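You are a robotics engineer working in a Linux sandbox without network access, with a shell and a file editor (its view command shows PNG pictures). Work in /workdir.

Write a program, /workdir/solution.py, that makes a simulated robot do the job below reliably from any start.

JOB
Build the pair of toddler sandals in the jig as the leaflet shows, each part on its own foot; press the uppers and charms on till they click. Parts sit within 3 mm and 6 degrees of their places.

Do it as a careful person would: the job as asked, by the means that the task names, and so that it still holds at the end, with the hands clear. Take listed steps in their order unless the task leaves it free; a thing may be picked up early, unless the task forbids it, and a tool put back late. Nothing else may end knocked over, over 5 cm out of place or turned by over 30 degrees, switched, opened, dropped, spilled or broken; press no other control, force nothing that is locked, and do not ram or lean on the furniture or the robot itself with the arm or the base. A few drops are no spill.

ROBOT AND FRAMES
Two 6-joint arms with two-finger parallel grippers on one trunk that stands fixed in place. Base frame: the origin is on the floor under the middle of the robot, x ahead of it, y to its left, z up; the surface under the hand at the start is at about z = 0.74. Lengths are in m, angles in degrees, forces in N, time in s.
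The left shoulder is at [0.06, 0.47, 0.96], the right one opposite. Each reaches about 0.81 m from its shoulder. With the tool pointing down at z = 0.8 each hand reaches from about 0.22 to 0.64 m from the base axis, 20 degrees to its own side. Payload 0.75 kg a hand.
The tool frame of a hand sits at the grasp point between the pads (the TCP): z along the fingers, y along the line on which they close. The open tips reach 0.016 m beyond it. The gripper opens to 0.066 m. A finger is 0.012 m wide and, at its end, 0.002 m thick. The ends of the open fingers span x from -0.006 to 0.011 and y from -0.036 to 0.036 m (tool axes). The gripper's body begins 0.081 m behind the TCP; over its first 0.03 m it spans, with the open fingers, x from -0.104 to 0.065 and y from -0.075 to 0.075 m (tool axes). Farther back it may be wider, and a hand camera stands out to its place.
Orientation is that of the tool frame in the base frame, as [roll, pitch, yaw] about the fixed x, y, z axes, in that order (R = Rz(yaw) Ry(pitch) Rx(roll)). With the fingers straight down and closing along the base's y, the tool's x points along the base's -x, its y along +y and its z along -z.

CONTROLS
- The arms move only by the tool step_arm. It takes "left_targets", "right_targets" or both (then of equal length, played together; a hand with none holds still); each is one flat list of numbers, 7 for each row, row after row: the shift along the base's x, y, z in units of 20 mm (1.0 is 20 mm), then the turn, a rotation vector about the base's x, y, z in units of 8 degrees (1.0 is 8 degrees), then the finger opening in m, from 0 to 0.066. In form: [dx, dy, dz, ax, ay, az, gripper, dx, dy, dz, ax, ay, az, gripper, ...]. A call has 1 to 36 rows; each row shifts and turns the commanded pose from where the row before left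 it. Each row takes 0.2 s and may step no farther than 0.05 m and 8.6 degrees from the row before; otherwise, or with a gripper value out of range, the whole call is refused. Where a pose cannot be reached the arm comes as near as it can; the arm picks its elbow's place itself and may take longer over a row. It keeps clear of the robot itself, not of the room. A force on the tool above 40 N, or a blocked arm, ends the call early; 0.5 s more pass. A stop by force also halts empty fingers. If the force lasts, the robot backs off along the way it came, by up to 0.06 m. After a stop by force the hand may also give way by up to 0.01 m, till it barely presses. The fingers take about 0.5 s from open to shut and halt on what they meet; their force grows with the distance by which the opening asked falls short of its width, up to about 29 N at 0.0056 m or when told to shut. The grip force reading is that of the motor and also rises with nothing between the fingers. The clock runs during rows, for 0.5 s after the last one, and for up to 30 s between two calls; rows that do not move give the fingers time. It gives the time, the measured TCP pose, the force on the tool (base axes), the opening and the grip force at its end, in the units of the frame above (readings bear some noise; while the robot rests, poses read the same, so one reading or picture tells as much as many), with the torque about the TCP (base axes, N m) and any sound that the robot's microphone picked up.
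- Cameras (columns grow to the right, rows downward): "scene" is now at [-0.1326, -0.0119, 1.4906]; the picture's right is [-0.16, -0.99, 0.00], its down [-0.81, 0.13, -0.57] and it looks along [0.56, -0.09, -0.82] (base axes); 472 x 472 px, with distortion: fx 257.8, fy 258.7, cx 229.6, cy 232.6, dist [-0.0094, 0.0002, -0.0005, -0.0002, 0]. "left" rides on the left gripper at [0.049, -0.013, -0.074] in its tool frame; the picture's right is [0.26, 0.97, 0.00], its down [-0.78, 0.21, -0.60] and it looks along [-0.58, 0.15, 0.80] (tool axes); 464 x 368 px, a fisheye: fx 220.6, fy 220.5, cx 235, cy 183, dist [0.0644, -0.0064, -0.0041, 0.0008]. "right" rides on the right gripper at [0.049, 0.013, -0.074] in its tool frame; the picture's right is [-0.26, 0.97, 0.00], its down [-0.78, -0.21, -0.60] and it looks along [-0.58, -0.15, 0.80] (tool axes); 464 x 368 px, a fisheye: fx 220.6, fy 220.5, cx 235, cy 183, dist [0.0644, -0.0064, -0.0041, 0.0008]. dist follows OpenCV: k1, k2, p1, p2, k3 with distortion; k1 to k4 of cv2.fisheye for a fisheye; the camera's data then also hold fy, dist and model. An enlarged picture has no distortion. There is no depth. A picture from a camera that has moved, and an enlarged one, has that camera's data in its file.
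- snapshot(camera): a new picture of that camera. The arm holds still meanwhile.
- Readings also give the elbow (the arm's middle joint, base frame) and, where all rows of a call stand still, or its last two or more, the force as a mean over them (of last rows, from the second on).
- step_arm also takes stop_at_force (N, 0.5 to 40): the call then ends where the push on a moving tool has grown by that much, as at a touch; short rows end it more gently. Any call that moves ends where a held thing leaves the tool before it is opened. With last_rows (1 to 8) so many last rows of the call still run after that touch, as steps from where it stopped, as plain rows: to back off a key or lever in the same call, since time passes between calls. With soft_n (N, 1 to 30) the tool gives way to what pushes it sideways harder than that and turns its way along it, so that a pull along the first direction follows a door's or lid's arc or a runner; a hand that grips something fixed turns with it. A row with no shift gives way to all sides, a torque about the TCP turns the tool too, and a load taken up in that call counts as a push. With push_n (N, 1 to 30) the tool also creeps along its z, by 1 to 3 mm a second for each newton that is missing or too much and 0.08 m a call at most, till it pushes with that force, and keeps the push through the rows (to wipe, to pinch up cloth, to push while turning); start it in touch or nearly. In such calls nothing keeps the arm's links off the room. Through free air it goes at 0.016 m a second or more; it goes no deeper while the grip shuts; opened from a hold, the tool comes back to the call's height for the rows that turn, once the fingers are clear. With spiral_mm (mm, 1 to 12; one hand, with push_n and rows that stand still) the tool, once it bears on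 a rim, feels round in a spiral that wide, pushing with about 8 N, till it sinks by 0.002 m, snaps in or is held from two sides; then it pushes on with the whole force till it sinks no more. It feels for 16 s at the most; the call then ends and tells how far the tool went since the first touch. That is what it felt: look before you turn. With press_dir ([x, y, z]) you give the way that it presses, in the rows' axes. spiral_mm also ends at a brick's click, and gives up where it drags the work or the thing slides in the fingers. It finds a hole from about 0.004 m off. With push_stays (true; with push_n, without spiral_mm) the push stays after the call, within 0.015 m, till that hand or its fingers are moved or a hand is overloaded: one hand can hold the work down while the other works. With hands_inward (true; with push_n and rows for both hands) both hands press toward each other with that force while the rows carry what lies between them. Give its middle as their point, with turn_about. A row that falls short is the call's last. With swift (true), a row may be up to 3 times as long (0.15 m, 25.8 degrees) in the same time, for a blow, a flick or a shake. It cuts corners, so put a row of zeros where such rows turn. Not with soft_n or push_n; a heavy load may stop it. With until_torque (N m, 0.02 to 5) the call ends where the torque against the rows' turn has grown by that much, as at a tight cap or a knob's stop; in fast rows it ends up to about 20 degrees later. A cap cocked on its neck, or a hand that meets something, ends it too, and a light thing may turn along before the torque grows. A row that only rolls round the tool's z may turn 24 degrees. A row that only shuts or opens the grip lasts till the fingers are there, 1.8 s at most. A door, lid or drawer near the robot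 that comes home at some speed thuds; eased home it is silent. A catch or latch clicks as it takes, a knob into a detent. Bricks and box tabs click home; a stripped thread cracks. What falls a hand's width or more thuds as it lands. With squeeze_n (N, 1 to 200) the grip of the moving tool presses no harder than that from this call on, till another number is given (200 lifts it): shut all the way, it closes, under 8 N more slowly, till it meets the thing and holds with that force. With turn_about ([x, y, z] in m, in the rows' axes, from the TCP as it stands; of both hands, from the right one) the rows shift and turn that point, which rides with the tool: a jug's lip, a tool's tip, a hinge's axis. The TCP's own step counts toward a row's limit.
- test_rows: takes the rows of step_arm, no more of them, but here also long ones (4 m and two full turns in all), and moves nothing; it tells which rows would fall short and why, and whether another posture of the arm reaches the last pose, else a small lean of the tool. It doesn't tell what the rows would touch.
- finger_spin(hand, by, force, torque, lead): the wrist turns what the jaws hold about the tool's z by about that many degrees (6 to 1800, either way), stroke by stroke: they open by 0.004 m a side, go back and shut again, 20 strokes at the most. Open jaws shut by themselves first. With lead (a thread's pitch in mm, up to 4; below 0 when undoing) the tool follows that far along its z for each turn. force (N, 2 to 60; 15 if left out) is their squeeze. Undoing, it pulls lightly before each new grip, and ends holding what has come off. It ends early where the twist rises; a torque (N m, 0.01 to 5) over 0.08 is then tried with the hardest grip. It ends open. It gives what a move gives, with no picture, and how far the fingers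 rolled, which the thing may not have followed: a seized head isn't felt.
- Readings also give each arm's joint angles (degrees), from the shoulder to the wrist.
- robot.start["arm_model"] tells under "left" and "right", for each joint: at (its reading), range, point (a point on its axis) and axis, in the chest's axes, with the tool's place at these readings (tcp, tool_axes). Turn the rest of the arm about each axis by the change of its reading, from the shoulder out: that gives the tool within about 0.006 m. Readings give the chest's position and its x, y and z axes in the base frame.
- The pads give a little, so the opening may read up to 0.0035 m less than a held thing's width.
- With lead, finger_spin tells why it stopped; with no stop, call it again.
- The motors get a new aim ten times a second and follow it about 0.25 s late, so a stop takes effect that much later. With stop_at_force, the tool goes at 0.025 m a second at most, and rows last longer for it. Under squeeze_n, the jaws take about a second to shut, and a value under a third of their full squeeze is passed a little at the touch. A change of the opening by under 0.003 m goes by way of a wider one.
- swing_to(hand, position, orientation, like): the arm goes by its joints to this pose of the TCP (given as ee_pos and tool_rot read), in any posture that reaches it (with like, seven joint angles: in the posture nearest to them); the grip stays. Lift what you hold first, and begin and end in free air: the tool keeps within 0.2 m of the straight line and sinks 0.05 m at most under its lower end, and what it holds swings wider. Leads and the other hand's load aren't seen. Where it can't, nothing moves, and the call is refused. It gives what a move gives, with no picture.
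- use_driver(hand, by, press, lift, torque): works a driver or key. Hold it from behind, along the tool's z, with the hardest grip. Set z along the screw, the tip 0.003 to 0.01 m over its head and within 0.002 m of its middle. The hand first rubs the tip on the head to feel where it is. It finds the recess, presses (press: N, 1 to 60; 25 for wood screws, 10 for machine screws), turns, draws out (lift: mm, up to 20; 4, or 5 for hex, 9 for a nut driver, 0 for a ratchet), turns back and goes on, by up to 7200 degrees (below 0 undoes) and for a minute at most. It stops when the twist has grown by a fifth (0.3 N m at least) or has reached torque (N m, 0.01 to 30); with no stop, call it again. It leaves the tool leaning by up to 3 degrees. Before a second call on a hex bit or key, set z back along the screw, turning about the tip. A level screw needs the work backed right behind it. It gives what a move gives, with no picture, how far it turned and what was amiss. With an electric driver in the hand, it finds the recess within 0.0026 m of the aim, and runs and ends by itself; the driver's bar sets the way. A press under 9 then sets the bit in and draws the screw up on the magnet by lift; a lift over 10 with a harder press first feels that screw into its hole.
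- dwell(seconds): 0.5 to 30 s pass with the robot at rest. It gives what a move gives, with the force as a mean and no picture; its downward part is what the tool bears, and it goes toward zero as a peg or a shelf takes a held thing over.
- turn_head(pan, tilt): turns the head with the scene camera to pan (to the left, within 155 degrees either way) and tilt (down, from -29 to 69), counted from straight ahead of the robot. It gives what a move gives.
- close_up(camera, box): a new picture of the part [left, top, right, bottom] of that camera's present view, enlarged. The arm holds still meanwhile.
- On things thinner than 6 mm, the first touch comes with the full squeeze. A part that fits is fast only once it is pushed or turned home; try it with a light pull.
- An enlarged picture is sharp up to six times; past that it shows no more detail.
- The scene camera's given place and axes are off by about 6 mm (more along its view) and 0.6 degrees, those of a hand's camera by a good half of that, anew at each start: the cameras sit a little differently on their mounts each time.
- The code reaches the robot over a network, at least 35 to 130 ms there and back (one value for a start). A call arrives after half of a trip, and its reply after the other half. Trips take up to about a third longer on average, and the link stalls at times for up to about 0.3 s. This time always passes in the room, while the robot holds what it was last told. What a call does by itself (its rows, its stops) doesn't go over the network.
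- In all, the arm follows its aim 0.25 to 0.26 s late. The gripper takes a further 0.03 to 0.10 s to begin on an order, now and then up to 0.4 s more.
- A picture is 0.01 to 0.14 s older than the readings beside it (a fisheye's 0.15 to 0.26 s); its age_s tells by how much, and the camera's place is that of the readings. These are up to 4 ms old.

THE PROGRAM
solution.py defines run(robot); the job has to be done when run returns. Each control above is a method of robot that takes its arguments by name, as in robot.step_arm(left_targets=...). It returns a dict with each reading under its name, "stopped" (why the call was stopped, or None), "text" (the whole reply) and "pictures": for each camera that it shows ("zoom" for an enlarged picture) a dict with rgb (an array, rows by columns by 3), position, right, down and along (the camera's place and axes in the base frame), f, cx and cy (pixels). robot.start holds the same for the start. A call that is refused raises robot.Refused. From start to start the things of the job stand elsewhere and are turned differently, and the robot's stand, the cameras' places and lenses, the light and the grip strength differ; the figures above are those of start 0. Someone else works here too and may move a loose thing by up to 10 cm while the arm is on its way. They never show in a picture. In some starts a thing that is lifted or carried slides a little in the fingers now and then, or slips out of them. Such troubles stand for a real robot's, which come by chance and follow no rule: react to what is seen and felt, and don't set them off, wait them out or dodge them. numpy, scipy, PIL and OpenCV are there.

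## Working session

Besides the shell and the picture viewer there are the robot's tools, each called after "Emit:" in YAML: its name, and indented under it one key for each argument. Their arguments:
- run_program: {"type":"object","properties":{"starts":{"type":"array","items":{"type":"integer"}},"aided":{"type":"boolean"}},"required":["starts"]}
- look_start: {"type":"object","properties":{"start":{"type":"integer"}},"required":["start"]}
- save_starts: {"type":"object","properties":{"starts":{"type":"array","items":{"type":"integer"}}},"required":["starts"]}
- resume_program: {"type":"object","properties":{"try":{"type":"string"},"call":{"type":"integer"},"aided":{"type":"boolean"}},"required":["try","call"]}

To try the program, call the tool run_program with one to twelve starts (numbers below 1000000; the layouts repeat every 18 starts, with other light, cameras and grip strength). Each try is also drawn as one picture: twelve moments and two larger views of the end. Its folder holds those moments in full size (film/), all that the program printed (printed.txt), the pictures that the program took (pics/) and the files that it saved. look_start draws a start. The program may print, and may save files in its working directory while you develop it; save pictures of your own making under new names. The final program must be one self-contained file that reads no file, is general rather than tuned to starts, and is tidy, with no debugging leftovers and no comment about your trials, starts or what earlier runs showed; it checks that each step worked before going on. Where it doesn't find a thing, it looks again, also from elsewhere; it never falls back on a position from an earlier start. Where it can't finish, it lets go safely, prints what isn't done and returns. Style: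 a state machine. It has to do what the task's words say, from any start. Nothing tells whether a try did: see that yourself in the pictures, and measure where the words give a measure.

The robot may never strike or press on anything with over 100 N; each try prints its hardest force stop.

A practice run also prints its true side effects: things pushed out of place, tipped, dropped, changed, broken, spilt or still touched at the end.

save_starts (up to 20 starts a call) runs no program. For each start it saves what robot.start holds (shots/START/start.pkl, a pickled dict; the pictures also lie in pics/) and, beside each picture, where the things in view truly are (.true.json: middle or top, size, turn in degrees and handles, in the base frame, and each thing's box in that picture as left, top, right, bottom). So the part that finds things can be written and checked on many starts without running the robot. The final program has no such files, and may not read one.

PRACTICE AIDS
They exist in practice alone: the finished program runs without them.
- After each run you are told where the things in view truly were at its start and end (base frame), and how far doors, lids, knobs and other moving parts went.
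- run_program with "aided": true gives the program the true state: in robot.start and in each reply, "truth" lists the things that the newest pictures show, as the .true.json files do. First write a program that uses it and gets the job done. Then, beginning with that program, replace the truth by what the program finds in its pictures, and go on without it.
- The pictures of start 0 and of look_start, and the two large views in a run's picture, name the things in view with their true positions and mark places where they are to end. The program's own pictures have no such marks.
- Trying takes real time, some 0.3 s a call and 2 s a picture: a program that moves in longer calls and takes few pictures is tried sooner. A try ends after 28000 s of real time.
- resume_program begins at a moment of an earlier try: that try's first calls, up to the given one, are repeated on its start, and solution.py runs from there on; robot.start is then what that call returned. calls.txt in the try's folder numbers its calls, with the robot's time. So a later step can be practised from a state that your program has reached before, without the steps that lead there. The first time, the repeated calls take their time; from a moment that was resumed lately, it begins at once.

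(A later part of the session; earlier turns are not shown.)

```bash
cd /workdir && cat src/70_arm.py; cat dev/harness.py; ls runs | tail -8; cat runs/033_start111/printed.txt | cut -c1-250 | head -60
```

```text
# ---------------------------------------------------------------- one arm

WIDEST = 0.066
HOVER = 0.06  # the height from which a hand comes straight down to a thing
SAG = np.array([0, 1.6, 0.64, 0.5, 0.45, 0])  # degrees by which gravity pulls each joint off its command
FRICTION = np.array([0.33, 0.42, 0.37, 0.1, 0.07, 0.15])  # degrees by which each joint trails its command
SHOULDER_FRICTION = 0.38  # what the shoulder's load adds to that
STIFFNESS = np.array([200, 270, 230, 60, 120, 25])  # N m to the radian
# what the readings don't tell: the joints' zeros, the arm's stand, the tool's seat and an error that varies with posture
DRIFT = spread(0.9, 0.9, 0.25, 0.25)
UNKNOWNS = np.r_[np.full(6, 1.2), spread(6, 3, 0.15, 0.15), spread(1, 1, 0.3, 0.3), DRIFT]


def read_pose(reply, hand):
    return pose(reply[hand + '_ee_pos'], Rotation.from_euler('xyz', reply[hand + '_tool_rot'], degrees=True).as_matrix())


class Mishap(Exception):
    """A move ended early: the hand met something or lost its load."""


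class OutOfReach(Mishap):
    """A move asks for a pose that the arm can't take."""


class Ear:
    """Keeps count of the snaps that hold. A pop is a snap that comes undone."""

    def __init__(self):
        self.holding, self.clicked = 0, False

    def listen(self, reply):
        for sound in re.findall('snap|click|pop', str(reply.get('heard'))):
            self.holding += -1 if sound == 'pop' else 1
            self.clicked |= sound != 'pop'
        return reply


class Arm:
    """Moves a hand to true poses. Each picture of its camera teaches it how far its readings are off."""

    def __init__(self, robot, hand, ear):
        self.robot, self.hand, self.side, self.ear = robot, hand, SIDES[hand], ear
        self.take(robot.start)
        self.opening = WIDEST
        self.command = read_pose(robot.start, hand)
        self.gain = None
        self.stated_mount = inverse(self.command) @ Picture(robot.start['pictures'][hand]).stated
        self.mount = pose((0.0485, -0.0129 * self.side, -0.074), turn('z', 90 - 14.85 * self.side) @ turn('x', -36.65))
        self.errors, self.covariance, self.looked_at = np.zeros(24), np.diag(UNKNOWNS ** 2), self.q
        self.lag = np.zeros(6)
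        self.held, self.hold, self.hold_doubt, self.parked = None, None, None, False

    def take(self, reply):
        self.reply = self.ear.listen(reply)
        self.q = np.delete(reply[self.hand + '_joint angles'], 2)
        self.read(read_pose(reply, self.hand))
        self.width = reply[self.hand + '_width']
        self.force = np.array(reply[self.hand + '_wrist_force'])

    def read(self, T):
        """Works out the joints' readings from the tool's, which are finer."""
        q = joints_at(self.side, T)
        self.q = q if np.isfinite(q).all() else self.q

    # -- where the tool truly is

    def _memory(self, q):
        return np.exp(-np.sum(((q - self.looked_at) / 35) ** 2))

    def true_at(self, q, errors=None):
        e = self.errors if errors is None else errors
        return twist(e[6:12]) @ tool_at(self.side, q + e[:6]) @ twist(e[12:18] + self._memory(q) * e[18:])

    def tool(self):
        return self.true_at(self.q)

    def joints_for(self, T):
        """The readings at which the tool is truly at T."""
        e = self.errors
        q = self.looked_at
        for _ in range(3):
            q = joints_at(self.side, inverse(twist(e[6:12])) @ T @ inverse(twist(e[12:18] + self._memory(q) * e[18:]))) - e[:6]
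        return q

    def reaches(self, T):
        """Tells whether the tool can get to a pose and rise from it."""
        return all(leeway(self.joints_for(above(T, height))) > 2.5 for height in (0, HOVER))

    def expect(self):
        """Carries the estimate over to the present posture; gives the tool's pose, its slopes and its covariance."""
        keep = np.r_[np.ones(18), np.full(6, self._memory(self.q))]
        self.errors, self.looked_at = self.errors * keep, self.q
        self.covariance = self.covariance * np.outer(keep, keep)
        self.covariance[18:, 18:] += np.diag(DRIFT ** 2) * (1.1 - keep[-1] ** 2)
        T = self.tool()
        slopes = np.array([untwist(inverse(T) @ self.true_at(self.q, self.errors + 1e-5 * d)) / 1e-5 for d in np.eye(24)]).T
        return T, slopes, slopes @ self.covariance @ slopes.T

    def learn(self, expected, seen, covariance):
        T, slopes, before = expected
        gain = self.covariance @ slopes.T @ np.linalg.inv(before)
        self.errors = self.errors + gain @ untwist(inverse(T) @ seen)
        self.covariance = self.covariance - gain @ (before - covariance) @ gain.T
        self.errors[18:] += untwist(inverse(self.tool()) @ seen)

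    # -- its camera

    def snapshot(self):
        time.sleep(0.5)  # a picture is older than the readings
        data = self.ear.listen(self.robot.snapshot(camera=self.hand))['pictures'][self.hand]
        if self.gain is None:
            self.gain = wood_gain(data['rgb'])
        picture = Picture(data, self.gain)
        picture.mount = self.mount
        self.read(picture.stated @ inverse(self.stated_mount))
        MOVES.append(dict(hand=self.hand, late=self.q))  #LOG
        return picture

    def zoom(self, view, eye, point, half):
        """An enlarged picture of what lies within `half` of a point, taken where `view` was."""
        side = min(half * view.sharpness(eye, point), view.size[1] / 2 - 1)
        centre = np.clip(view.where(eye, point), side, view.size - side)
        reply = self.ear.listen(self.robot.close_up(camera=self.hand, box=np.r_[centre - side, centre + side].tolist()))
        picture = Picture(reply['pictures']['zoom'], view.gain)
        picture.mount = self.mount @ inverse(view.stated) @ picture.stated
        return picture

    def fingers(self):
        return Body(fingers_mesh(self.width), np.eye(4), carried=True, mute=True)

    def calibrate(self):
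        """Finds how the camera sits on the hand, from the fingers at two openings."""
        camera, doubt = self.mount, np.diag(spread(3, 3, 0.3, 0.3) ** 2)
        for opening in (WIDEST, 0.012):
            self.grip(opening)
            picture = self.snapshot()
            picture.mount = np.eye(4)
            fingers = Body(fingers_mesh(self.width), np.eye(4))
            camera, doubt = fit([picture], camera, doubt, [fingers], (16, 10, 6, 4, 2.5), spacing=3)
            print('calibrate', self.hand, self.width, fingers.support, untwist(inverse(self.mount) @ camera) * [1e3, 1e3, 1e3, 57.3, 57.3, 57.3])  #LOG
        self.mount = camera

    # -- moving

    def swing(self, T):
        """Goes to a pose by the robot's own means, which also sets the command to a known value."""
        angles = Rotation.from_matrix(T[:3, :3]).as_euler('xyz', degrees=True)
        self.take(self.robot.swing_to(hand=self.hand, position=T[:3, 3].tolist(), orientation=angles.tolist(),
                                      like=np.insert(joints_at(self.side, T), 2, 0).tolist()))
        self.command = T

    def send(self, commands, swift=False, **options):
        """Steps the command through some poses."""
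        if not np.isfinite(commands).all():
            raise OutOfReach('a pose is out of reach')
        rows, scale = [], 3 if swift else 1
        for T in commands:
            distance, angle = gap(self.command, T)
            n = int(max(distance / 0.048, angle / 8.3) / scale) + 1
            spin = np.degrees(Rotation.from_matrix(T[:3, :3] @ self.command[:3, :3].T).as_rotvec())
            rows += [np.r_[(T[:3, 3] - self.command[:3, 3]) / 0.02 / n, spin / 8 / n, self.opening]] * n
            self.command = T
        if swift:
            options['swift'] = True
        for first in range(0, len(rows), 36):
            self.take(self.robot.step_arm(**{self.hand + '_targets': np.ravel(rows[first:first + 36]).tolist()}, **options))
            short = any('out of reach' in key for key in self.reply)
            if self.reply['stopped'] or short:  # the robot has then changed its command
                self.command = tool_at(self.side, self.command_for(self.q, 0))
                raise Mishap(self.reply['stopped']) if self.reply['stopped'] else OutOfReach('the arm fell short')

    def command_for(self, q, way):
        """The command that brings the joints to q when they get there in the given directions."""
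        pull = levers(q)
        friction = FRICTION + SHOULDER_FRICTION * np.abs(pull) * (np.arange(6) == 1)
        return q - SAG * pull + way * friction + self.lag

    def follow(self, path, swift=False):
        """Goes through some sets of joint readings, and ends on a command that lets no joint creep on."""
        steps = np.diff([self.q, *path], axis=0)
        if not (leeway(path[-1]) > 0.7 and np.abs(steps).max() < 90):
            raise OutOfReach('a joint would pass its end')
        ways = np.clip(steps / 0.03, -1, 1)
        start = self.q  #LOG
        commands = [tool_at(self.side, self.command_for(q, way)) for q, way in zip(path, ways)]
        self.send(commands + commands[-1:] * 3 + [tool_at(self.side, self.command_for(path[-1], 0))], swift)
        MOVES.append(dict(hand=self.hand, start=start, path=np.array(path), ways=ways, end=self.q, force=self.force, lag=self.lag, t=self.reply['time']))  #LOG

    def line(self, T, step=0.012):
        """Takes the tool straight to a pose, slowing down at the end."""
        start = self.tool()
        distance, angle = gap(start, T)
        n = int(max(distance / step, angle / 6)) + 2
        shares = np.linspace(0, 1, n + 1)[1:]
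        self.follow([self.joints_for(blend(start, T, s)) for s in (shares + np.sin(shares * np.pi / 2)) / 2])

    def miss(self, T, height_counts=0.5):
        """How far the tool is off a pose; a degree counts as a millimetre."""
        tool = self.tool()
        return np.linalg.norm(np.r_[(T - tool)[:3, 3] * (1, 1, height_counts), gap(T, tool)[1] * MM])

    def settle(self, T, tolerance, height_counts=0.5):
        """Goes to a pose in free air, and corrects what the joints' friction leaves of the way."""
        self.line(T)
        misses = [self.miss(T) / MM]  #LOG
        for slack in (1, 1.3, 1.6, 2):
            if self.miss(T, height_counts) < slack * tolerance:
                break
            self.lag = np.clip(self.lag + 0.4 * (self.joints_for(T) - self.q), -0.25, 0.25)
            self.line(T)
            misses.append(self.miss(T) / MM)  #LOG
        print('      settle', np.array(misses))  #LOG

    def over(self, T):
        """How far the tool is above a pose."""
        return (self.tool() - T)[2, 3]

    def lower(self, T, stride):
        """Goes down to a pose a stride at a time, and ends early where the tool doesn't follow."""
        start = self.over(T)
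        for height in np.linspace(start, 0, int(max(start, 0) / stride) + 2)[1:]:
            self.line(above(T, height), step=0.004)
            if self.over(T) > height + 0.003:
                break

    def rise(self, height):
        self.line(above(self.tool(), height), step=0.015)

    def bearing(self, q, force, way=None):
        """The command at which the tool bears straight down with about this force on what it touches at the readings q."""
        torque = np.degrees(jacobian(self.side, q)[2]) * -force
        way = np.clip(torque, -1, 1) if way is None else way
        return tool_at(self.side, self.command_for(q, way) + np.degrees(torque / STIFFNESS))

    def press(self, force):
        T = self.bearing(self.q, force)
        self.send([blend(self.command, T, 0.5), T, T])

    def rub(self, poses, force, until=None):
        """Draws the tool through some poses, bearing on what it touches, at most till a test holds."""
        path = [self.q] + [self.joints_for(T) for T in poses]
        commands = [self.bearing(q, force, np.clip((q - before) / 0.03, -1, 1)) for before, q in zip(path, path[1:])]
        stretch = 6 if until else len(commands)
        for first in range(0, len(commands), stretch):
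            self.send(commands[first:first + stretch])
            if until and until():
                break

    def wiggle(self, centre, radius, force, until=None):
        """Feels round a pose, at the tool's present height, in a spiral out and in again."""
        t = np.linspace(0, 1, 36)
        spiral = radius * np.sin(np.pi * t) * np.array([np.cos(7 * np.pi * t), np.sin(7 * np.pi * t), 0 * t])
        self.rub([shifted(centre, shift + UP * self.over(centre)) for shift in spiral.T], force, until)

    def grip(self, opening, squeeze=200):
        self.opening = float(np.clip(opening, 0, WIDEST))
        self.send([self.command], squeeze_n=squeeze)
import pickle, glob, os, sys, traceback
np.set_printoptions(precision=2,suppress=True,linewidth=220)
MOVES=[]
cv2.setNumThreads(1)
TNAME={'instep strap':'strap'}
def _kind(name):
    if name.endswith('cushion'): return name,None
    if 'charm' in name: return next((c for c in CHARMS if c in name),name),None
    if name.split()[0] not in ('left','right'): return name,None
    k=name.split(' ',1)[1]; return TNAME.get(k,k),name[0].upper()
class Spy:
    def __init__(s,robot): s._r=robot; s.calls=0; s.start=robot.start; s.Refused=robot.Refused; s.time=robot.start['time']; s.truth=None; s.keys=set(robot.start); s.trail=[]
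    def __getattr__(s,name):
        f=getattr(s._r,name)
        def g(**k):
            s.calls+=1; r=f(**k); s.time=r.get('time',s.time)
            if r.get('truth') is not None and r.get('pictures'): s.truth=r['truth']
            new={k for k in set(r)-s.keys if 'times' not in k and 'joints allow' not in k and 'mean' not in k and k!='taken'}
            if new: print('NEW KEYS',{n:str(r[n])[:100] for n in new}); s.keys|=new
            for l in r.get('text','').split('\n'):
                if any(w in l for w in ('click','sound','heard','thud','slip')): print(f'   [{s.calls}] TEXT',l[:200])
            if r.get('stopped'): print(f'   [{s.calls}] STOP',r['stopped'])
            return r
        return g
class DevJob(Job):
    nlook=0
    def log(s,*a): print(f'[{s.spy.calls} {s.spy.time:.0f}s {time.time()-s.t0:.0f}r]',*a,flush=True)
    def off(s,D):
        d=untwist(D); return np.r_[d[:3]/MM,np.degrees(d[3:])]
    def true_of(s,p,T):
        tr=s.spy.truth
        if not tr: return None
        if isinstance(tr,dict): tr=tr.get('things',tr)
        c=[t for t in tr if _kind(t['name'])[0]==p.kind and _kind(t['name'])[1] in (None,p.foot)]
        if not c: return None
        m=apply(T,p.mesh.middle); return min(c,key=lambda t:np.linalg.norm(np.array(t['centre'])-m))
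    def vs_truth(s,p,T):
        t=s.true_of(p,T)
        if t is None: return ''
        m=apply(T,p.mesh.middle)
        return f"true-est {(np.array(t['centre'])-m)/MM} yaw {wrap(t['yaw']-yaw_of(T),KINDS[p.kind][1]):.1f} tilt {t['tilt']}"
    def log_look(s,arm,pictures,expected,eye,bodies,subject,blur):
        msg=f"look#{s.nlook} {arm.hand} blur {blur:.1f} d {s.off(inverse(expected[0])@eye)} "+' '.join(f"{p.foot}{p.kind[:4]}:{b.support:.2f}/{b.seen}" for p,b in bodies.items() if b.seen>10 and p is not subject)
        if subject in bodies:
            b=bodies[subject]
            if b.carried: msg+=f"\n      held {b.support:.2f}/{b.seen} moved {s.off(inverse(arm.hold)@b.T)} {s.vs_truth(subject,eye@b.T)}"
            else: msg+=f"\n      focus {b.support:.2f}/{b.seen} moved {s.off(inverse(subject.T)@b.T)} {s.vs_truth(subject,b.T)}"
        s.log(msg)
        D=dict(pics=[{k:v for k,v in p.__dict__.items() if k not in('rgb','_maps')} for p in pictures],expected=expected,eye=eye,q=arm.q,hand=arm.hand,width=arm.width,truth=s.spy.truth,
               parts=[(p.kind,p.foot,p.shape,p.state,p.T,b.T,b.doubt) for p,b in bodies.items() if not b.carried],focus=subject and not arm.held and (subject.kind,subject.foot),
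               held=arm.held and (arm.held.shape,arm.hold,bodies[arm.held].T,bodies[arm.held].doubt),calls=s.spy.calls)
        os.makedirs('looks',exist_ok=True); pickle.dump(D,open(f'looks/{s.nlook:03d}.pkl','wb')); s.nlook+=1
    def log_scout(s,picture,eye,point,body):
        s.log('scouted',point,body and (round(body.score,2),round(body.support,2),body.askew,round(tilt_of(body.T)),body.middle()),body and s.vs_truth(s.part,body.T))
        os.makedirs('scouts',exist_ok=True); s.nscout+=1
        pickle.dump(dict(pic={k:v for k,v in picture.__dict__.items() if k not in('rgb','_maps')},eye=eye,point=point,T=body and body.T,shape=s.part.shape,width=s.arm.width,truth=s.spy.truth,known=[(p.kind,p.foot,p.state,p.T) for p in s.bench.known()],table=s.bench.table,leaflet=s.bench.leaflet),open(f'scouts/{s.nscout:03d}.pkl','wb'))
    nscout=0
    PLAIN=(np.ndarray,int,float,str,bool,type(None),np.floating,np.integer,np.bool_)
    def dump(s):
        pl=lambda o:{k:v for k,v in o.__dict__.items() if isinstance(v,s.PLAIN)}
        b=s.bench
        D=dict(time=s.spy.time,calls=s.spy.calls,job={k:v for k,v in pl(s).items() if k!='t0'},bench=pl(b),view={k:v for k,v in b.view.__dict__.items() if k!='_maps'},parts=[pl(p) for p in [b.jig]+b.parts],arms=[pl(a) for a in s.arms],
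               pos=[a.reply[a.hand+'_ee_pos'] for a in s.arms],arm=s.arm and s.arm.hand)
        os.makedirs('states',exist_ok=True); pickle.dump(D,open(f'states/{s.spy.calls:04d}.pkl','wb')); pickle.dump(MOVES,open('moves.pkl','wb'))
    def restore(s,start):
        best=None
        for f in sorted(glob.glob('/workdir/runs/*/states/*.pkl'),key=os.path.getmtime)[::-1][:400]:
            D=pickle.load(open(f,'rb'))
            e=abs(D['time']-start['time'])/1000+min(np.linalg.norm(np.subtract(p,start[h+'_ee_pos'])) for p,h in zip(D['pos'],SIDES) if h==(D['arm'] or 'left'))
            if best is None or e<best[0]-1e-9: best=(e,f,D)
        e,f,D=best; print('RESTORE',f,e); b=s.bench
        s.__dict__.update(D['job']); b.__dict__.update(D['bench']); b.view=Picture.__new__(Picture); b.view.__dict__.update(D['view'],_maps={})
        b.jig.__dict__.update(D['parts'][0])
        for d in D['parts'][1:]: b.part(d['kind'],d['foot']).__dict__.update(d)
        if int(f.split('/')[3][:3])<=20:
            for p in b.parts:
                if p.T is not None and p.kind=='toe cap': p.T=p.T@pose(np.array([-0.3*(1 if p.foot=='L' else -1),-2.4,0])*MM)
        for a,d in zip(s.arms,D['arms']): a.__dict__.update(d); a.take(start)
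        s.ear.holding=len(b.fastened())
        s.spy.calls=D['calls']; s.arm=next((a for a in s.arms if a.hand==D['arm']),None)
    def choose(s):
        s.dump()
        if STOP_AFTER and s.bench.part(*STOP_AFTER).state=='placed': return s.finish
        if ORDER: s.bench.parts=sorted(s.bench.parts,key=lambda p:ORDER(p,s))
        if s.spy.time>LIMIT or s.mishaps>5: print('HARD STOP'); return None
        return Job.choose(s)
LIMIT=2300; STOP_AFTER=None; ORDER=None
def run(robot):
    spy=Spy(robot)
    if robot.start['time']>0.5: spy.start=dict(robot.start,pictures=pickle.load(open('/workdir/shots/0/start.pkl','rb'))['pictures'])
    job=DevJob(spy); job.spy=spy; job.t0=time.time()
    out=sys.stdout; sys.stdout=open('log.txt','w',buffering=1)
    try:
        if robot.start['time']>0.5:
            job.restore(robot.start); job.prepare=job.choose
        job.run()
    except Exception: traceback.print_exc(file=sys.stdout); traceback.print_exc(file=out,limit=-3)
    sys.stdout=out; print(open('log.txt').read().strip().split('\n')[-1][:300])
    pickle.dump(MOVES,open('moves.pkl','wb'))
032_start19
032_start20
032_start22
032_start27
033_start108
033_start109
033_start110
033_start111
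stopped: stopped in row 9 (right hand): the held thing left the tool; the commanded pose is now the measured one
stopped: stopped in row 8 (right hand): the held thing left the tool; the commanded pose is now the measured one
not done: right toe cap, left heel cup, right heel cup, left strap, right strap, left clover, left star, right flower, right heart
```

```bash
cd /workdir && ls runs/033_start111 && ls runs/033_start111/pics/*.png | sed 's/.*\///; s/.png//' | sort -n | tr '\n' ' ' && echo && tail -60 /tmp/r111.txt | cut -c1-260
```

```text
calls.txt
film
film.png
pics
printed.txt
replay
solution.py
000_left 000_right 000_scene 003_left 005_left 010_right 013_right 016_scene 017_zoom 018_zoom 019_zoom 020_zoom 021_zoom 022_zoom 023_zoom 024_zoom 025_zoom 026_zoom 027_zoom 029_zoom 030_zoom 031_zoom 032_zoom 033_zoom 034_zoom 035_zoom 036_zoom 037_zoom 039_zoom 040_zoom 041_zoom 042_zoom 043_zoom 044_zoom 045_zoom 046_zoom 047_zoom 048_zoom 051_left 054_left 058_right 061_right 065_left 068_left 076_left 078_left 079_zoom 092_left 093_zoom 097_right 100_right 107_right 110_right 111_zoom 123_right 124_zoom 127_right 129_right 140_zoom 141_zoom 142_zoom 143_zoom 144_zoom 146_right 149_zoom 150_zoom 151_zoom 152_zoom 153_zoom 154_zoom 155_zoom 156_zoom 157_zoom 158_zoom 159_zoom 160_zoom 161_zoom 162_zoom 163_zoom 164_zoom 166_zoom 167_zoom 168_zoom 169_zoom 170_zoom 171_zoom 172_zoom 173_zoom 174_zoom 175_zoom 176_zoom 177_zoom 178_zoom 179_zoom 180_zoom 182_zoom 183_zoom 184_zoom 185_zoom 186_zoom 187_zoom 188_zoom 189_zoom 190_zoom 191_zoom 192_zoom 193_zoom 194_zoom 195_zoom 196_zoom 198_zoom 199_zoom 200_zoom 201_zoom 202_zoom 203_zoom 204_zoom 205_zoom 206_zoom 207_zoom 208_zoom 209_zoom 210_zoom 211_zoom 213_zoom 214_zoom 215_zoom 216_zoom 217_zoom 218_zoom 219_zoom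 220_zoom 221_zoom 222_zoom 223_zoom 225_zoom 226_zoom 227_zoom 228_zoom 229_zoom 230_zoom 231_zoom 232_zoom 233_zoom 234_zoom 235_zoom 236_zoom 237_zoom 238_zoom 239_zoom 241_zoom 242_zoom 243_zoom 244_zoom 246_right 248_right 251_right 256_right 258_right 259_zoom 272_right 273_zoom 275_zoom 276_zoom 277_zoom 278_zoom 280_left 283_left 292_left 297_left 298_zoom 302_right 304_right 312_zoom 313_zoom 314_zoom 315_zoom 316_zoom 319_right 321_right 327_right 329_right 330_zoom 344_right 345_zoom 348_right 349_zoom 351_right 352_zoom 362_right 363_zoom 365_right 366_zoom 372_right 373_zoom 378_right 379_zoom 381_right 382_zoom 384_right 385_zoom 398_right 399_zoom 401_right 402_zoom 408_right 409_zoom 411_right 412_zoom 414_right 415_zoom 424_right 425_zoom 428_right 429_zoom 438_right 439_zoom 442_right 443_zoom 446_right 455_right 456_zoom 459_right 460_zoom 462_right 463_zoom 472_right 473_zoom 475_right 476_zoom 485_right 486_zoom 489_right 490_zoom 492_right 493_zoom 495_right 496_zoom 504_right 505_zoom 507_right 508_zoom 519_right 520_zoom 522_right 523_zoom 535_right 536_zoom 541_right 542_zoom 544_right 545_zoom 547_right 548_zoom 555_right 556_zoom 558_right 559_zoom 570_right 571_zoom 574_right 575_zoom 577_right 589_right 590_zoom 593_left 595_left 604_left 606_left 607_zoom 621_left 622_zoom 625_right 627_right 635_right 637_right 638_zoom 656_right 657_zoom 668_right 669_zoom 671_right 673_right 680_right 682_right 683_zoom 700_right 701_zoom 711_right 712_zoom 714_right 716_right 725_right 727_right 728_zoom 751_right 754_right 755_zoom 772_right 773_zoom 783_right 784_zoom 787_right 789_right 796_right 798_right 799_zoom 808_right 809_zoom 812_left 814_left 820_left 826_left 827_zoom 830_right 832_right 839_right 841_right 842_zoom 864_right 866_right 867_zoom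 890_right 896_right 897_zoom 899_right 901_right 909_right 911_right 912_zoom 932_right 934_right 935_zoom 957_right 959_right 960_zoom 981_right 984_right 985_zoom 1007_right 1009_right 1010_zoom 1033_right 1035_right 1036_zoom 1059_right 1064_right 1065_zoom 1067_right 1069_right 1076_right 1078_right 1080_zoom 1103_right 1105_right 1106_zoom 1129_right 1132_right 1133_zoom 1156_right 1158_right 1159_zoom 1182_right 1184_right 1185_zoom 1209_right 1211_right 1212_zoom 1235_right 1240_right 1241_zoom 
REPLAY skips 199
REPLAY skips 200
REPLAY skips 201
REPLAY skips 202
REPLAY skips 203
REPLAY skips 204
REPLAY skips 205
REPLAY skips 206
REPLAY skips 207
REPLAY skips 208
REPLAY skips 209
REPLAY skips 210
REPLAY skips 211
REPLAY skips 213
REPLAY skips 214
REPLAY skips 215
REPLAY skips 216
REPLAY skips 217
REPLAY skips 218
REPLAY skips 219
REPLAY skips 220
REPLAY skips 221
REPLAY skips 222
REPLAY skips 223
REPLAY skips 225
REPLAY skips 226
REPLAY skips 227
REPLAY skips 228
REPLAY skips 229
REPLAY skips 230
REPLAY skips 231
REPLAY skips 232
REPLAY skips 233
REPLAY skips 234
REPLAY skips 235
REPLAY skips 236
REPLAY skips 237
REPLAY skips 238
REPLAY skips 239
REPLAY skips 241
REPLAY skips 242
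REPLAY skips 243
REPLAY skips 244
[246 0s 23r] look#17 right blur 3.3 d [-1.95  0.37  0.55 -0.13 -0.4   0.12] Ljig:0.94/62 Rfoot:0.97/105 Lheel:0.00/82 Rhear:0.93/14
      focus 0.99/190 moved [ 0.72  1.   -0.79  0.65 -0.52 -0.17] 
[248 0s 23r] look#18 right blur 2.9 d [ 0.21  1.1  -0.08 -0.06 -0.06  0.04] Ljig:0.62/144 Routs:0.85/34 Rfoot:1.00/108 Lheel:0.00/68 Rhear:1.00/20
      focus 1.00/240 moved [-0.6  -0.18  1.21 -0.78  0.28 -0.04] 
      settle [0.]
      settle [0.]
[248 0s 24r] at grasp -0.0 [-0. -0.  0.  0.  0. -0.] [0 0 0]
[248 0s 24r] gripped 0.04757827858105155 0.0479 0
[251 0s 24r] look#19 right blur 1.8 d [ 0.22 -0.06  0.03 -0.    0.06 -0.02] Ljig:0.55/122 Routs:0.74/23 Rfoot:0.99/115 Lheel:0.00/59
      held 1.00/291 moved [ 1.05  3.06 -9.32  5.97  0.56  0.09] 
[251 0s 24r] REPLAN [('right', 30, 0.0, [0.51, -0.28], 48), ('right', 30, 0.7, [0.51, 0.01], 48)]
[256 0s 25r] look#20 right blur 3.1 d [-0.27 -1.71  0.29 -0.42  0.15 -0.24] Ljig:0.76/113 Routs:0.93/122 Rmids:0.99/123 Lball:0.70/30 Rheel:0.83/24 Rfoot:0.88/16
      held 0.74/302 moved [-1.1  -0.59 12.66  0.19 -0.54 -0.73] 
[256 0s 25r] REPLAN [('right', 30, 0.0, [0.51, -0.28], 48), ('right', 30, 0.7, [0.51, 0.01], 48)]
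[258 0s 26r] look#21 right blur 1.5 d [-0.09 -0.07  0.24  0.06  0.01 -0.04] Ljig:0.86/208 Routs:0.89/114 Rmids:0.99/125 Lball:0.69/29 Rheel:0.75/24 Lstar:0.18/11
      held 0.87/302 moved [-0.02  0.04  0.   -0.06  0.11  0.03] 
END wanted right False, next is /workdir/runs/033_start111/pics/259_zoom.png
```

```bash
cd /workdir && grep -v "REPLAY skips" /tmp/r111.txt | cut -c1-250 | sed -n 1,140p; sed -n 125,150p runs/033_start111/calls.txt | cut -c1-200; sed -n 240,252p runs/033_start111/calls.txt | cut -c1-200
```

```text
calibrate left 0.066 0.8896321070234113 [-0.34  1.53 -6.07 -0.13  0.21  0.44]
calibrate left 0.012 0.8767123287671232 [ 0.    1.75 -6.01  0.    0.04  0.5 ]
calibrate right 0.066 0.9717314487632509 [ 0.67  0.04  1.41  0.1  -0.01 -0.27]
calibrate right 0.012 0.9561643835616438 [ 0.38  0.17  1.24  0.2   0.15 -0.3 ]
[51 0s 11r] look#0 left blur 27.5 d [-5.23 -3.03 -4.83 -0.07  1.45  0.91] Ljig:0.87/483 Louts:0.99/93 Rmids:0.99/87 Lball:1.00/22 Rtoe :0.80/25 Rheel:0.42/65
[54 0s 12r] look#1 left blur 4.3 d [-0.14 -1.11  0.08  0.21  0.01  0.04] Ljig:0.92/465 Louts:0.98/81 Rmids:1.00/21 Rball:0.85/20 Rheel:0.78/23 Rtoe :0.92/53 Rheel:0.49/84 Lclov:0.83/18
[58 0s 12r] look#2 right blur 26.9 d [ 2.59 -8.6  -0.45  0.18  0.88  0.71] Ljig:0.94/529 Lmids:1.00/90 Rfoot:0.99/94 Lheel:0.82/11 Lclov:1.00/14
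[61 0s 13r] look#3 right blur 4.3 d [ 0.3   0.39  0.26  0.11 -0.27  0.13] Ljig:0.95/559 Rheel:0.76/21 Rfoot:1.00/47 Lheel:0.90/73
      stack 
[61 0s 13r] CHOOSE left outsole [('left', 30, 1.1, [0.52, 0.13], 48), ('left', 30, 1.0, [0.51, 0.01], 48)]
[65 0s 13r] look#4 left blur 4.2 d [-0.62 -0.76  0.31 -0.09 -0.34  0.06] Ljig:0.67/382 Rmids:0.99/135 Lball:0.79/24 Rball:0.43/23 Lfoot:0.39/33 Rtoe :0.81/27 Rheel:0.62/98
      focus 1.00/142 moved [-1.03 -0.02 -0.   -0.    0.   -0.08] 
[68 0s 14r] look#5 left blur 1.7 d [-0.35 -0.72  0.29 -0.02 -0.01 -0.  ] Ljig:0.62/286 Rmids:1.00/152 Lball:0.05/19 Rtoe :0.18/28 Rheel:0.67/100
      focus 0.98/185 moved [-0.42  0.18 -0.    0.    0.    0.03] 
      settle [0.]
      settle [0.]
[68 0s 14r] at grasp 0.0 [ 0.  0. -0.  0.  0. -0.] [0 0 0]
[68 0s 14r] gripped 0.047916413444101164 0.0482 0
[76 0s 14r] look#6 left blur 3.7 d [ 0.24  0.91  0.36 -0.08 -0.05  0.05] Ljig:0.91/268 Rmids:0.92/48 Lball:0.69/26 Rheel:0.68/22 Rfoot:0.64/85 Lclov:0.85/20
      held 0.96/178 moved [-0.76  1.98 -0.77  0.44  0.48  1.51] 
[79 0s 15r] look#7 left blur 1.6 d [-0.01 -0.21  0.15 -0.    0.06  0.03] Ljig:0.88/873 Lball:0.33/45 Rheel:0.46/28 Rfoot:0.49/53 Lclov:0.56/16
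      held 0.86/428 moved [ 0.11  0.02 -0.03 -0.19 -0.09 -0.12] 
      settle [0.]
[79 0s 15r] probed [-0.  0. -6.] [0 0 0] False
[79 0s 15r] lowered [-0.  0.  0.] [0 0 0]
[79 0s 15r] press 6 [-0.  0.  0.] [0 0 0]
[93 0s 16r] look#8 left blur 1.1 d [ 0.1  -0.34 -0.46 -0.01 -0.01 -0.11] Ljig:0.81/791 Rmids:0.95/37 Lball:0.81/32 Rheel:0.78/23 Rfoot:0.71/89 Lclov:0.65/20 Lstar:0.47/17
      focus 0.98/430 moved [-0.4  -1.43 -0.7   0.23  0.09 -0.16] 
[93 0s 16r] INSPECT left outsole placed [-0.4  -1.43 -0.7   0.23  0.09 -0.16] 0.98 False 0
      stack Louts[-0.4 -1.4  0.   0.  -0.  -0.2]
[93 0s 16r] CHOOSE right outsole [('right', 22, 0.8, [0.61, -0.45], 48), ('right', 22, 0.7, [0.51, -0.11], 48)]
[97 0s 17r] look#9 right blur 5.9 d [ 0.07 -2.55 -0.58  0.17 -0.16  0.19] Ljig:0.05/19 Lmids:1.00/111 Rfoot:0.54/99 Rstra:0.70/67 Rhear:1.00/14
      focus 0.94/162 moved [ 0.7  -0.36 -0.   -0.   -0.   -0.26] 
[100 0s 17r] look#10 right blur 2.5 d [ 0.49 -0.42 -0.05 -0.07 -0.18 -0.12] Lmids:0.99/122 Rfoot:0.12/33 Rstra:0.41/22
      focus 0.89/202 moved [-0.07  0.3  -0.    0.   -0.   -0.03] 
      settle [0.]
[100 0s 17r] at grasp -0.0 [-0.  0.  0. -0.  0. -0.] [0 0 0]
[100 0s 17r] gripped 0.04791609413892892 0.0482 0
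[107 0s 17r] look#11 right blur 3.7 d [-0.18 -0.46 -0.24  0.2   0.12 -0.01] Ljig:0.81/153 Louts:0.98/94 Lmids:1.00/50 Lheel:0.79/19 Rheel:0.65/20 Rfoot:0.85/126 Lclov:0.68/19
      held 0.98/211 moved [ 0.19 -0.   -0.16 -0.15 -0.44  0.6 ] 
[111 0s 19r] look#12 right blur 1.6 d [ 0.26 -0.43  0.11 -0.08  0.05 -0.15] Ljig:0.79/528 Louts:0.86/259 Lheel:0.58/33 Rheel:0.54/26 Rfoot:0.70/184 Lclov:0.58/43 Lstar:0.38/21
      held 0.86/409 moved [-0.07 -0.08 -0.33 -0.19  0.27 -0.08] 
      settle [0.]
[111 0s 19r] probed [-0. -0. -6.] [0 0 0] False
[111 0s 19r] lowered [-0. -0.  0.] [0 0 0]
[111 0s 19r] press 6 [-0. -0.  0.] [0 0 0]
[124 0s 20r] look#13 right blur 1.2 d [ 0.14  0.08 -0.34  0.06  0.03 -0.03] Ljig:0.60/666 Louts:0.74/160 Lmids:1.00/34 Lheel:0.69/16 Rheel:0.58/19 Rfoot:0.80/122 Lclov:0.71/17
      focus 0.98/488 moved [ 0.48 -1.12 -0.29  0.23 -0.36  0.11] 
[124 0s 20r] INSPECT right outsole placed [ 0.48 -1.12 -0.29  0.23 -0.36  0.11] 0.98 False 0
      stack Louts[-1.1 -1.2  0.  -0.  -0.  -0.3] Routs[ 0.5 -1.1  0.   0.  -0.   0.1]
[124 0s 20r] CHOOSE left midsole [('right', 22, 1.2, [0.54, -0.32], 48), ('right', 22, 1.7, [0.51, 0.01], 48)]
[127 0s 20r] look#14 right blur 3.0 d [-0.11  0.24  0.06  0.01 -0.12  0.1 ] Ljig:0.48/122 Routs:0.88/89 Rfoot:0.77/133 Ltoe :0.74/19 Lheel:0.69/91
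      focus 1.00/240 moved [ 1.12 -0.53  0.   -0.    0.   -0.09] 
[129 0s 20r] look#15 right blur 1.8 d [-0.21 -0.05 -0.06 -0.07 -0.06 -0.06] Ljig:0.33/55 Routs:0.91/23 Rfoot:0.75/165 Ltoe :0.86/35 Lheel:0.63/70
      focus 0.93/295 moved [0.15 0.16 0.   0.   0.   0.01] 
      settle [0.]
      settle [0.]
[129 0s 20r] at grasp 0.0 [ 0. -0.  0.  0.  0.  0.] [0 0 0]
[129 0s 20r] gripped 0.04757827858105155 0.0479 0
stopped: replayed slip
      refresh right midsole 1.0 197 [-0.3  0.8]
      refresh left ball cushion 0.97 38 [-0.7 -0.3]
      refresh right ball cushion 0.95 37 [-0.2 -0. ]
      refresh left heel cushion 1.0 30 [-0.5  0.6]
      refresh right heel cushion 1.0 30 [-0.3  0.2]
      refresh left footbed 1.0 161 [0.2 0.1]
      refresh right footbed 0.7 155 [-0.2  1.7]
      refresh left toe cap 0.99 144 [-0.1  0. ]
      refresh right toe cap 0.93 146 [ 0.5 -0.2]
      refresh left heel cup 0.92 110 [-0.8  0.8]
      refresh right heel cup 0.97 113 [-0.2 -0.5]
      refresh left strap 0.83 151 [0.1 0.3]
      refresh right strap 0.89 184 [ 0.6 -0.4]
      refresh left clover 1.0 26 [-0.5  0.4]
      refresh left star 1.0 33 [-0.1 -0.5]
      refresh right flower 0.93 29 [ 0.2 -0.1]
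      refresh right heart 1.0 23 [0.  0.3]
[144 0s 21r] SEARCH missing ['left midsole']
[144 0s 21r] SCOUT left midsole [ 0.51 -0.28  0.74] 3
[146 0s 22r] look#16 right blur 4.0 d [ 1.53  0.72  0.29  0.14 -0.18 -0.04] Ljig:0.44/260 Routs:0.89/70 Rfoot:0.31/83 Lheel:0.00/116 Lclov:0.83/12
[146 0s 22r] scouted [ 0.51 -0.28  0.74] (np.float64(1.14), np.float64(0.98), True, 8, array([ 0.51, -0.28,  0.75])) 
      stack Louts[-1.1 -1.2  0.  -0.  -0.  -0.3] Routs[ 0.7 -0.7 -0.  -0.  -0.   0. ]
[146 0s 22r] CHOOSE left midsole [('right', 36, 0.5, [0.51, -0.28], 48), ('right', 36, 0.7, [0.51, 0.01], 48)]
[246 0s 23r] look#17 right blur 3.3 d [-1.95  0.37  0.55 -0.13 -0.4   0.12] Ljig:0.94/62 Rfoot:0.97/105 Lheel:0.00/82 Rhear:0.93/14
      focus 0.99/190 moved [ 0.72  1.   -0.79  0.65 -0.52 -0.17] 
[248 0s 23r] look#18 right blur 2.9 d [ 0.21  1.1  -0.08 -0.06 -0.06  0.04] Ljig:0.62/144 Routs:0.85/34 Rfoot:1.00/108 Lheel:0.00/68 Rhear:1.00/20
      focus 1.00/240 moved [-0.6  -0.18  1.21 -0.78  0.28 -0.04] 
      settle [0.]
      settle [0.]
[248 0s 24r] at grasp -0.0 [-0. -0.  0.  0.  0. -0.] [0 0 0]
[248 0s 24r] gripped 0.04757827858105155 0.0479 0
[251 0s 24r] look#19 right blur 1.8 d [ 0.22 -0.06  0.03 -0.    0.06 -0.02] Ljig:0.55/122 Routs:0.74/23 Rfoot:0.99/115 Lheel:0.00/59
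      held 1.00/291 moved [ 1.05  3.06 -9.32  5.97  0.56  0.09] 
[251 0s 24r] REPLAN [('right', 30, 0.0, [0.51, -0.28], 48), ('right', 30, 0.7, [0.51, 0.01], 48)]
[256 0s 25r] look#20 right blur 3.1 d [-0.27 -1.71  0.29 -0.42  0.15 -0.24] Ljig:0.76/113 Routs:0.93/122 Rmids:0.99/123 Lball:0.70/30 Rheel:0.83/24 Rfoot:0.88/16
      held 0.74/302 moved [-1.1  -0.59 12.66  0.19 -0.54 -0.73] 
[256 0s 25r] REPLAN [('right', 30, 0.0, [0.51, -0.28], 48), ('right', 30, 0.7, [0.51, 0.01], 48)]
[258 0s 26r] look#21 right blur 1.5 d [-0.09 -0.07  0.24  0.06  0.01 -0.04] Ljig:0.86/208 Routs:0.89/114 Rmids:0.99/125 Lball:0.69/29 Rheel:0.75/24 Lstar:0.18/11
      held 0.87/302 moved [-0.02  0.04  0.   -0.06  0.11  0.03] 
END wanted right False, next is /workdir/runs/033_start111/pics/259_zoom.png
125 198.1 s close_up
126 198.2 s close_up
127 198.4 s close_up
128 199.0 s close_up
129 202.1 s close_up
130 202.2 s close_up
131 202.3 s close_up
132 202.5 s close_up
133 203.1 s close_up
134 205.7 s close_up
135 205.9 s close_up
136 206.0 s close_up
137 206.2 s close_up
138 206.7 s close_up
139 210.2 s close_up
140 210.4 s close_up
141 210.5 s close_up
142 210.6 s close_up
143 211.2 s close_up
144 214.8 s close_up
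145 214.9 s close_up
146 215.0 s close_up
147 215.2 s close_up
148 215.8 s close_up
149 219.3 s close_up
150 219.5 s close_up
240 343.4 s step_arm
241 343.5 s close_up
242 343.6 s close_up
243 343.8 s close_up
244 343.9 s close_up
245 348.7 s step_arm
246 349.3 s snapshot
247 352.2 s step_arm
248 352.8 s snapshot
249 354.8 s step_arm
250 356.8 s step_arm
251 358.7 s step_arm
252 361.3 s step_arm
```

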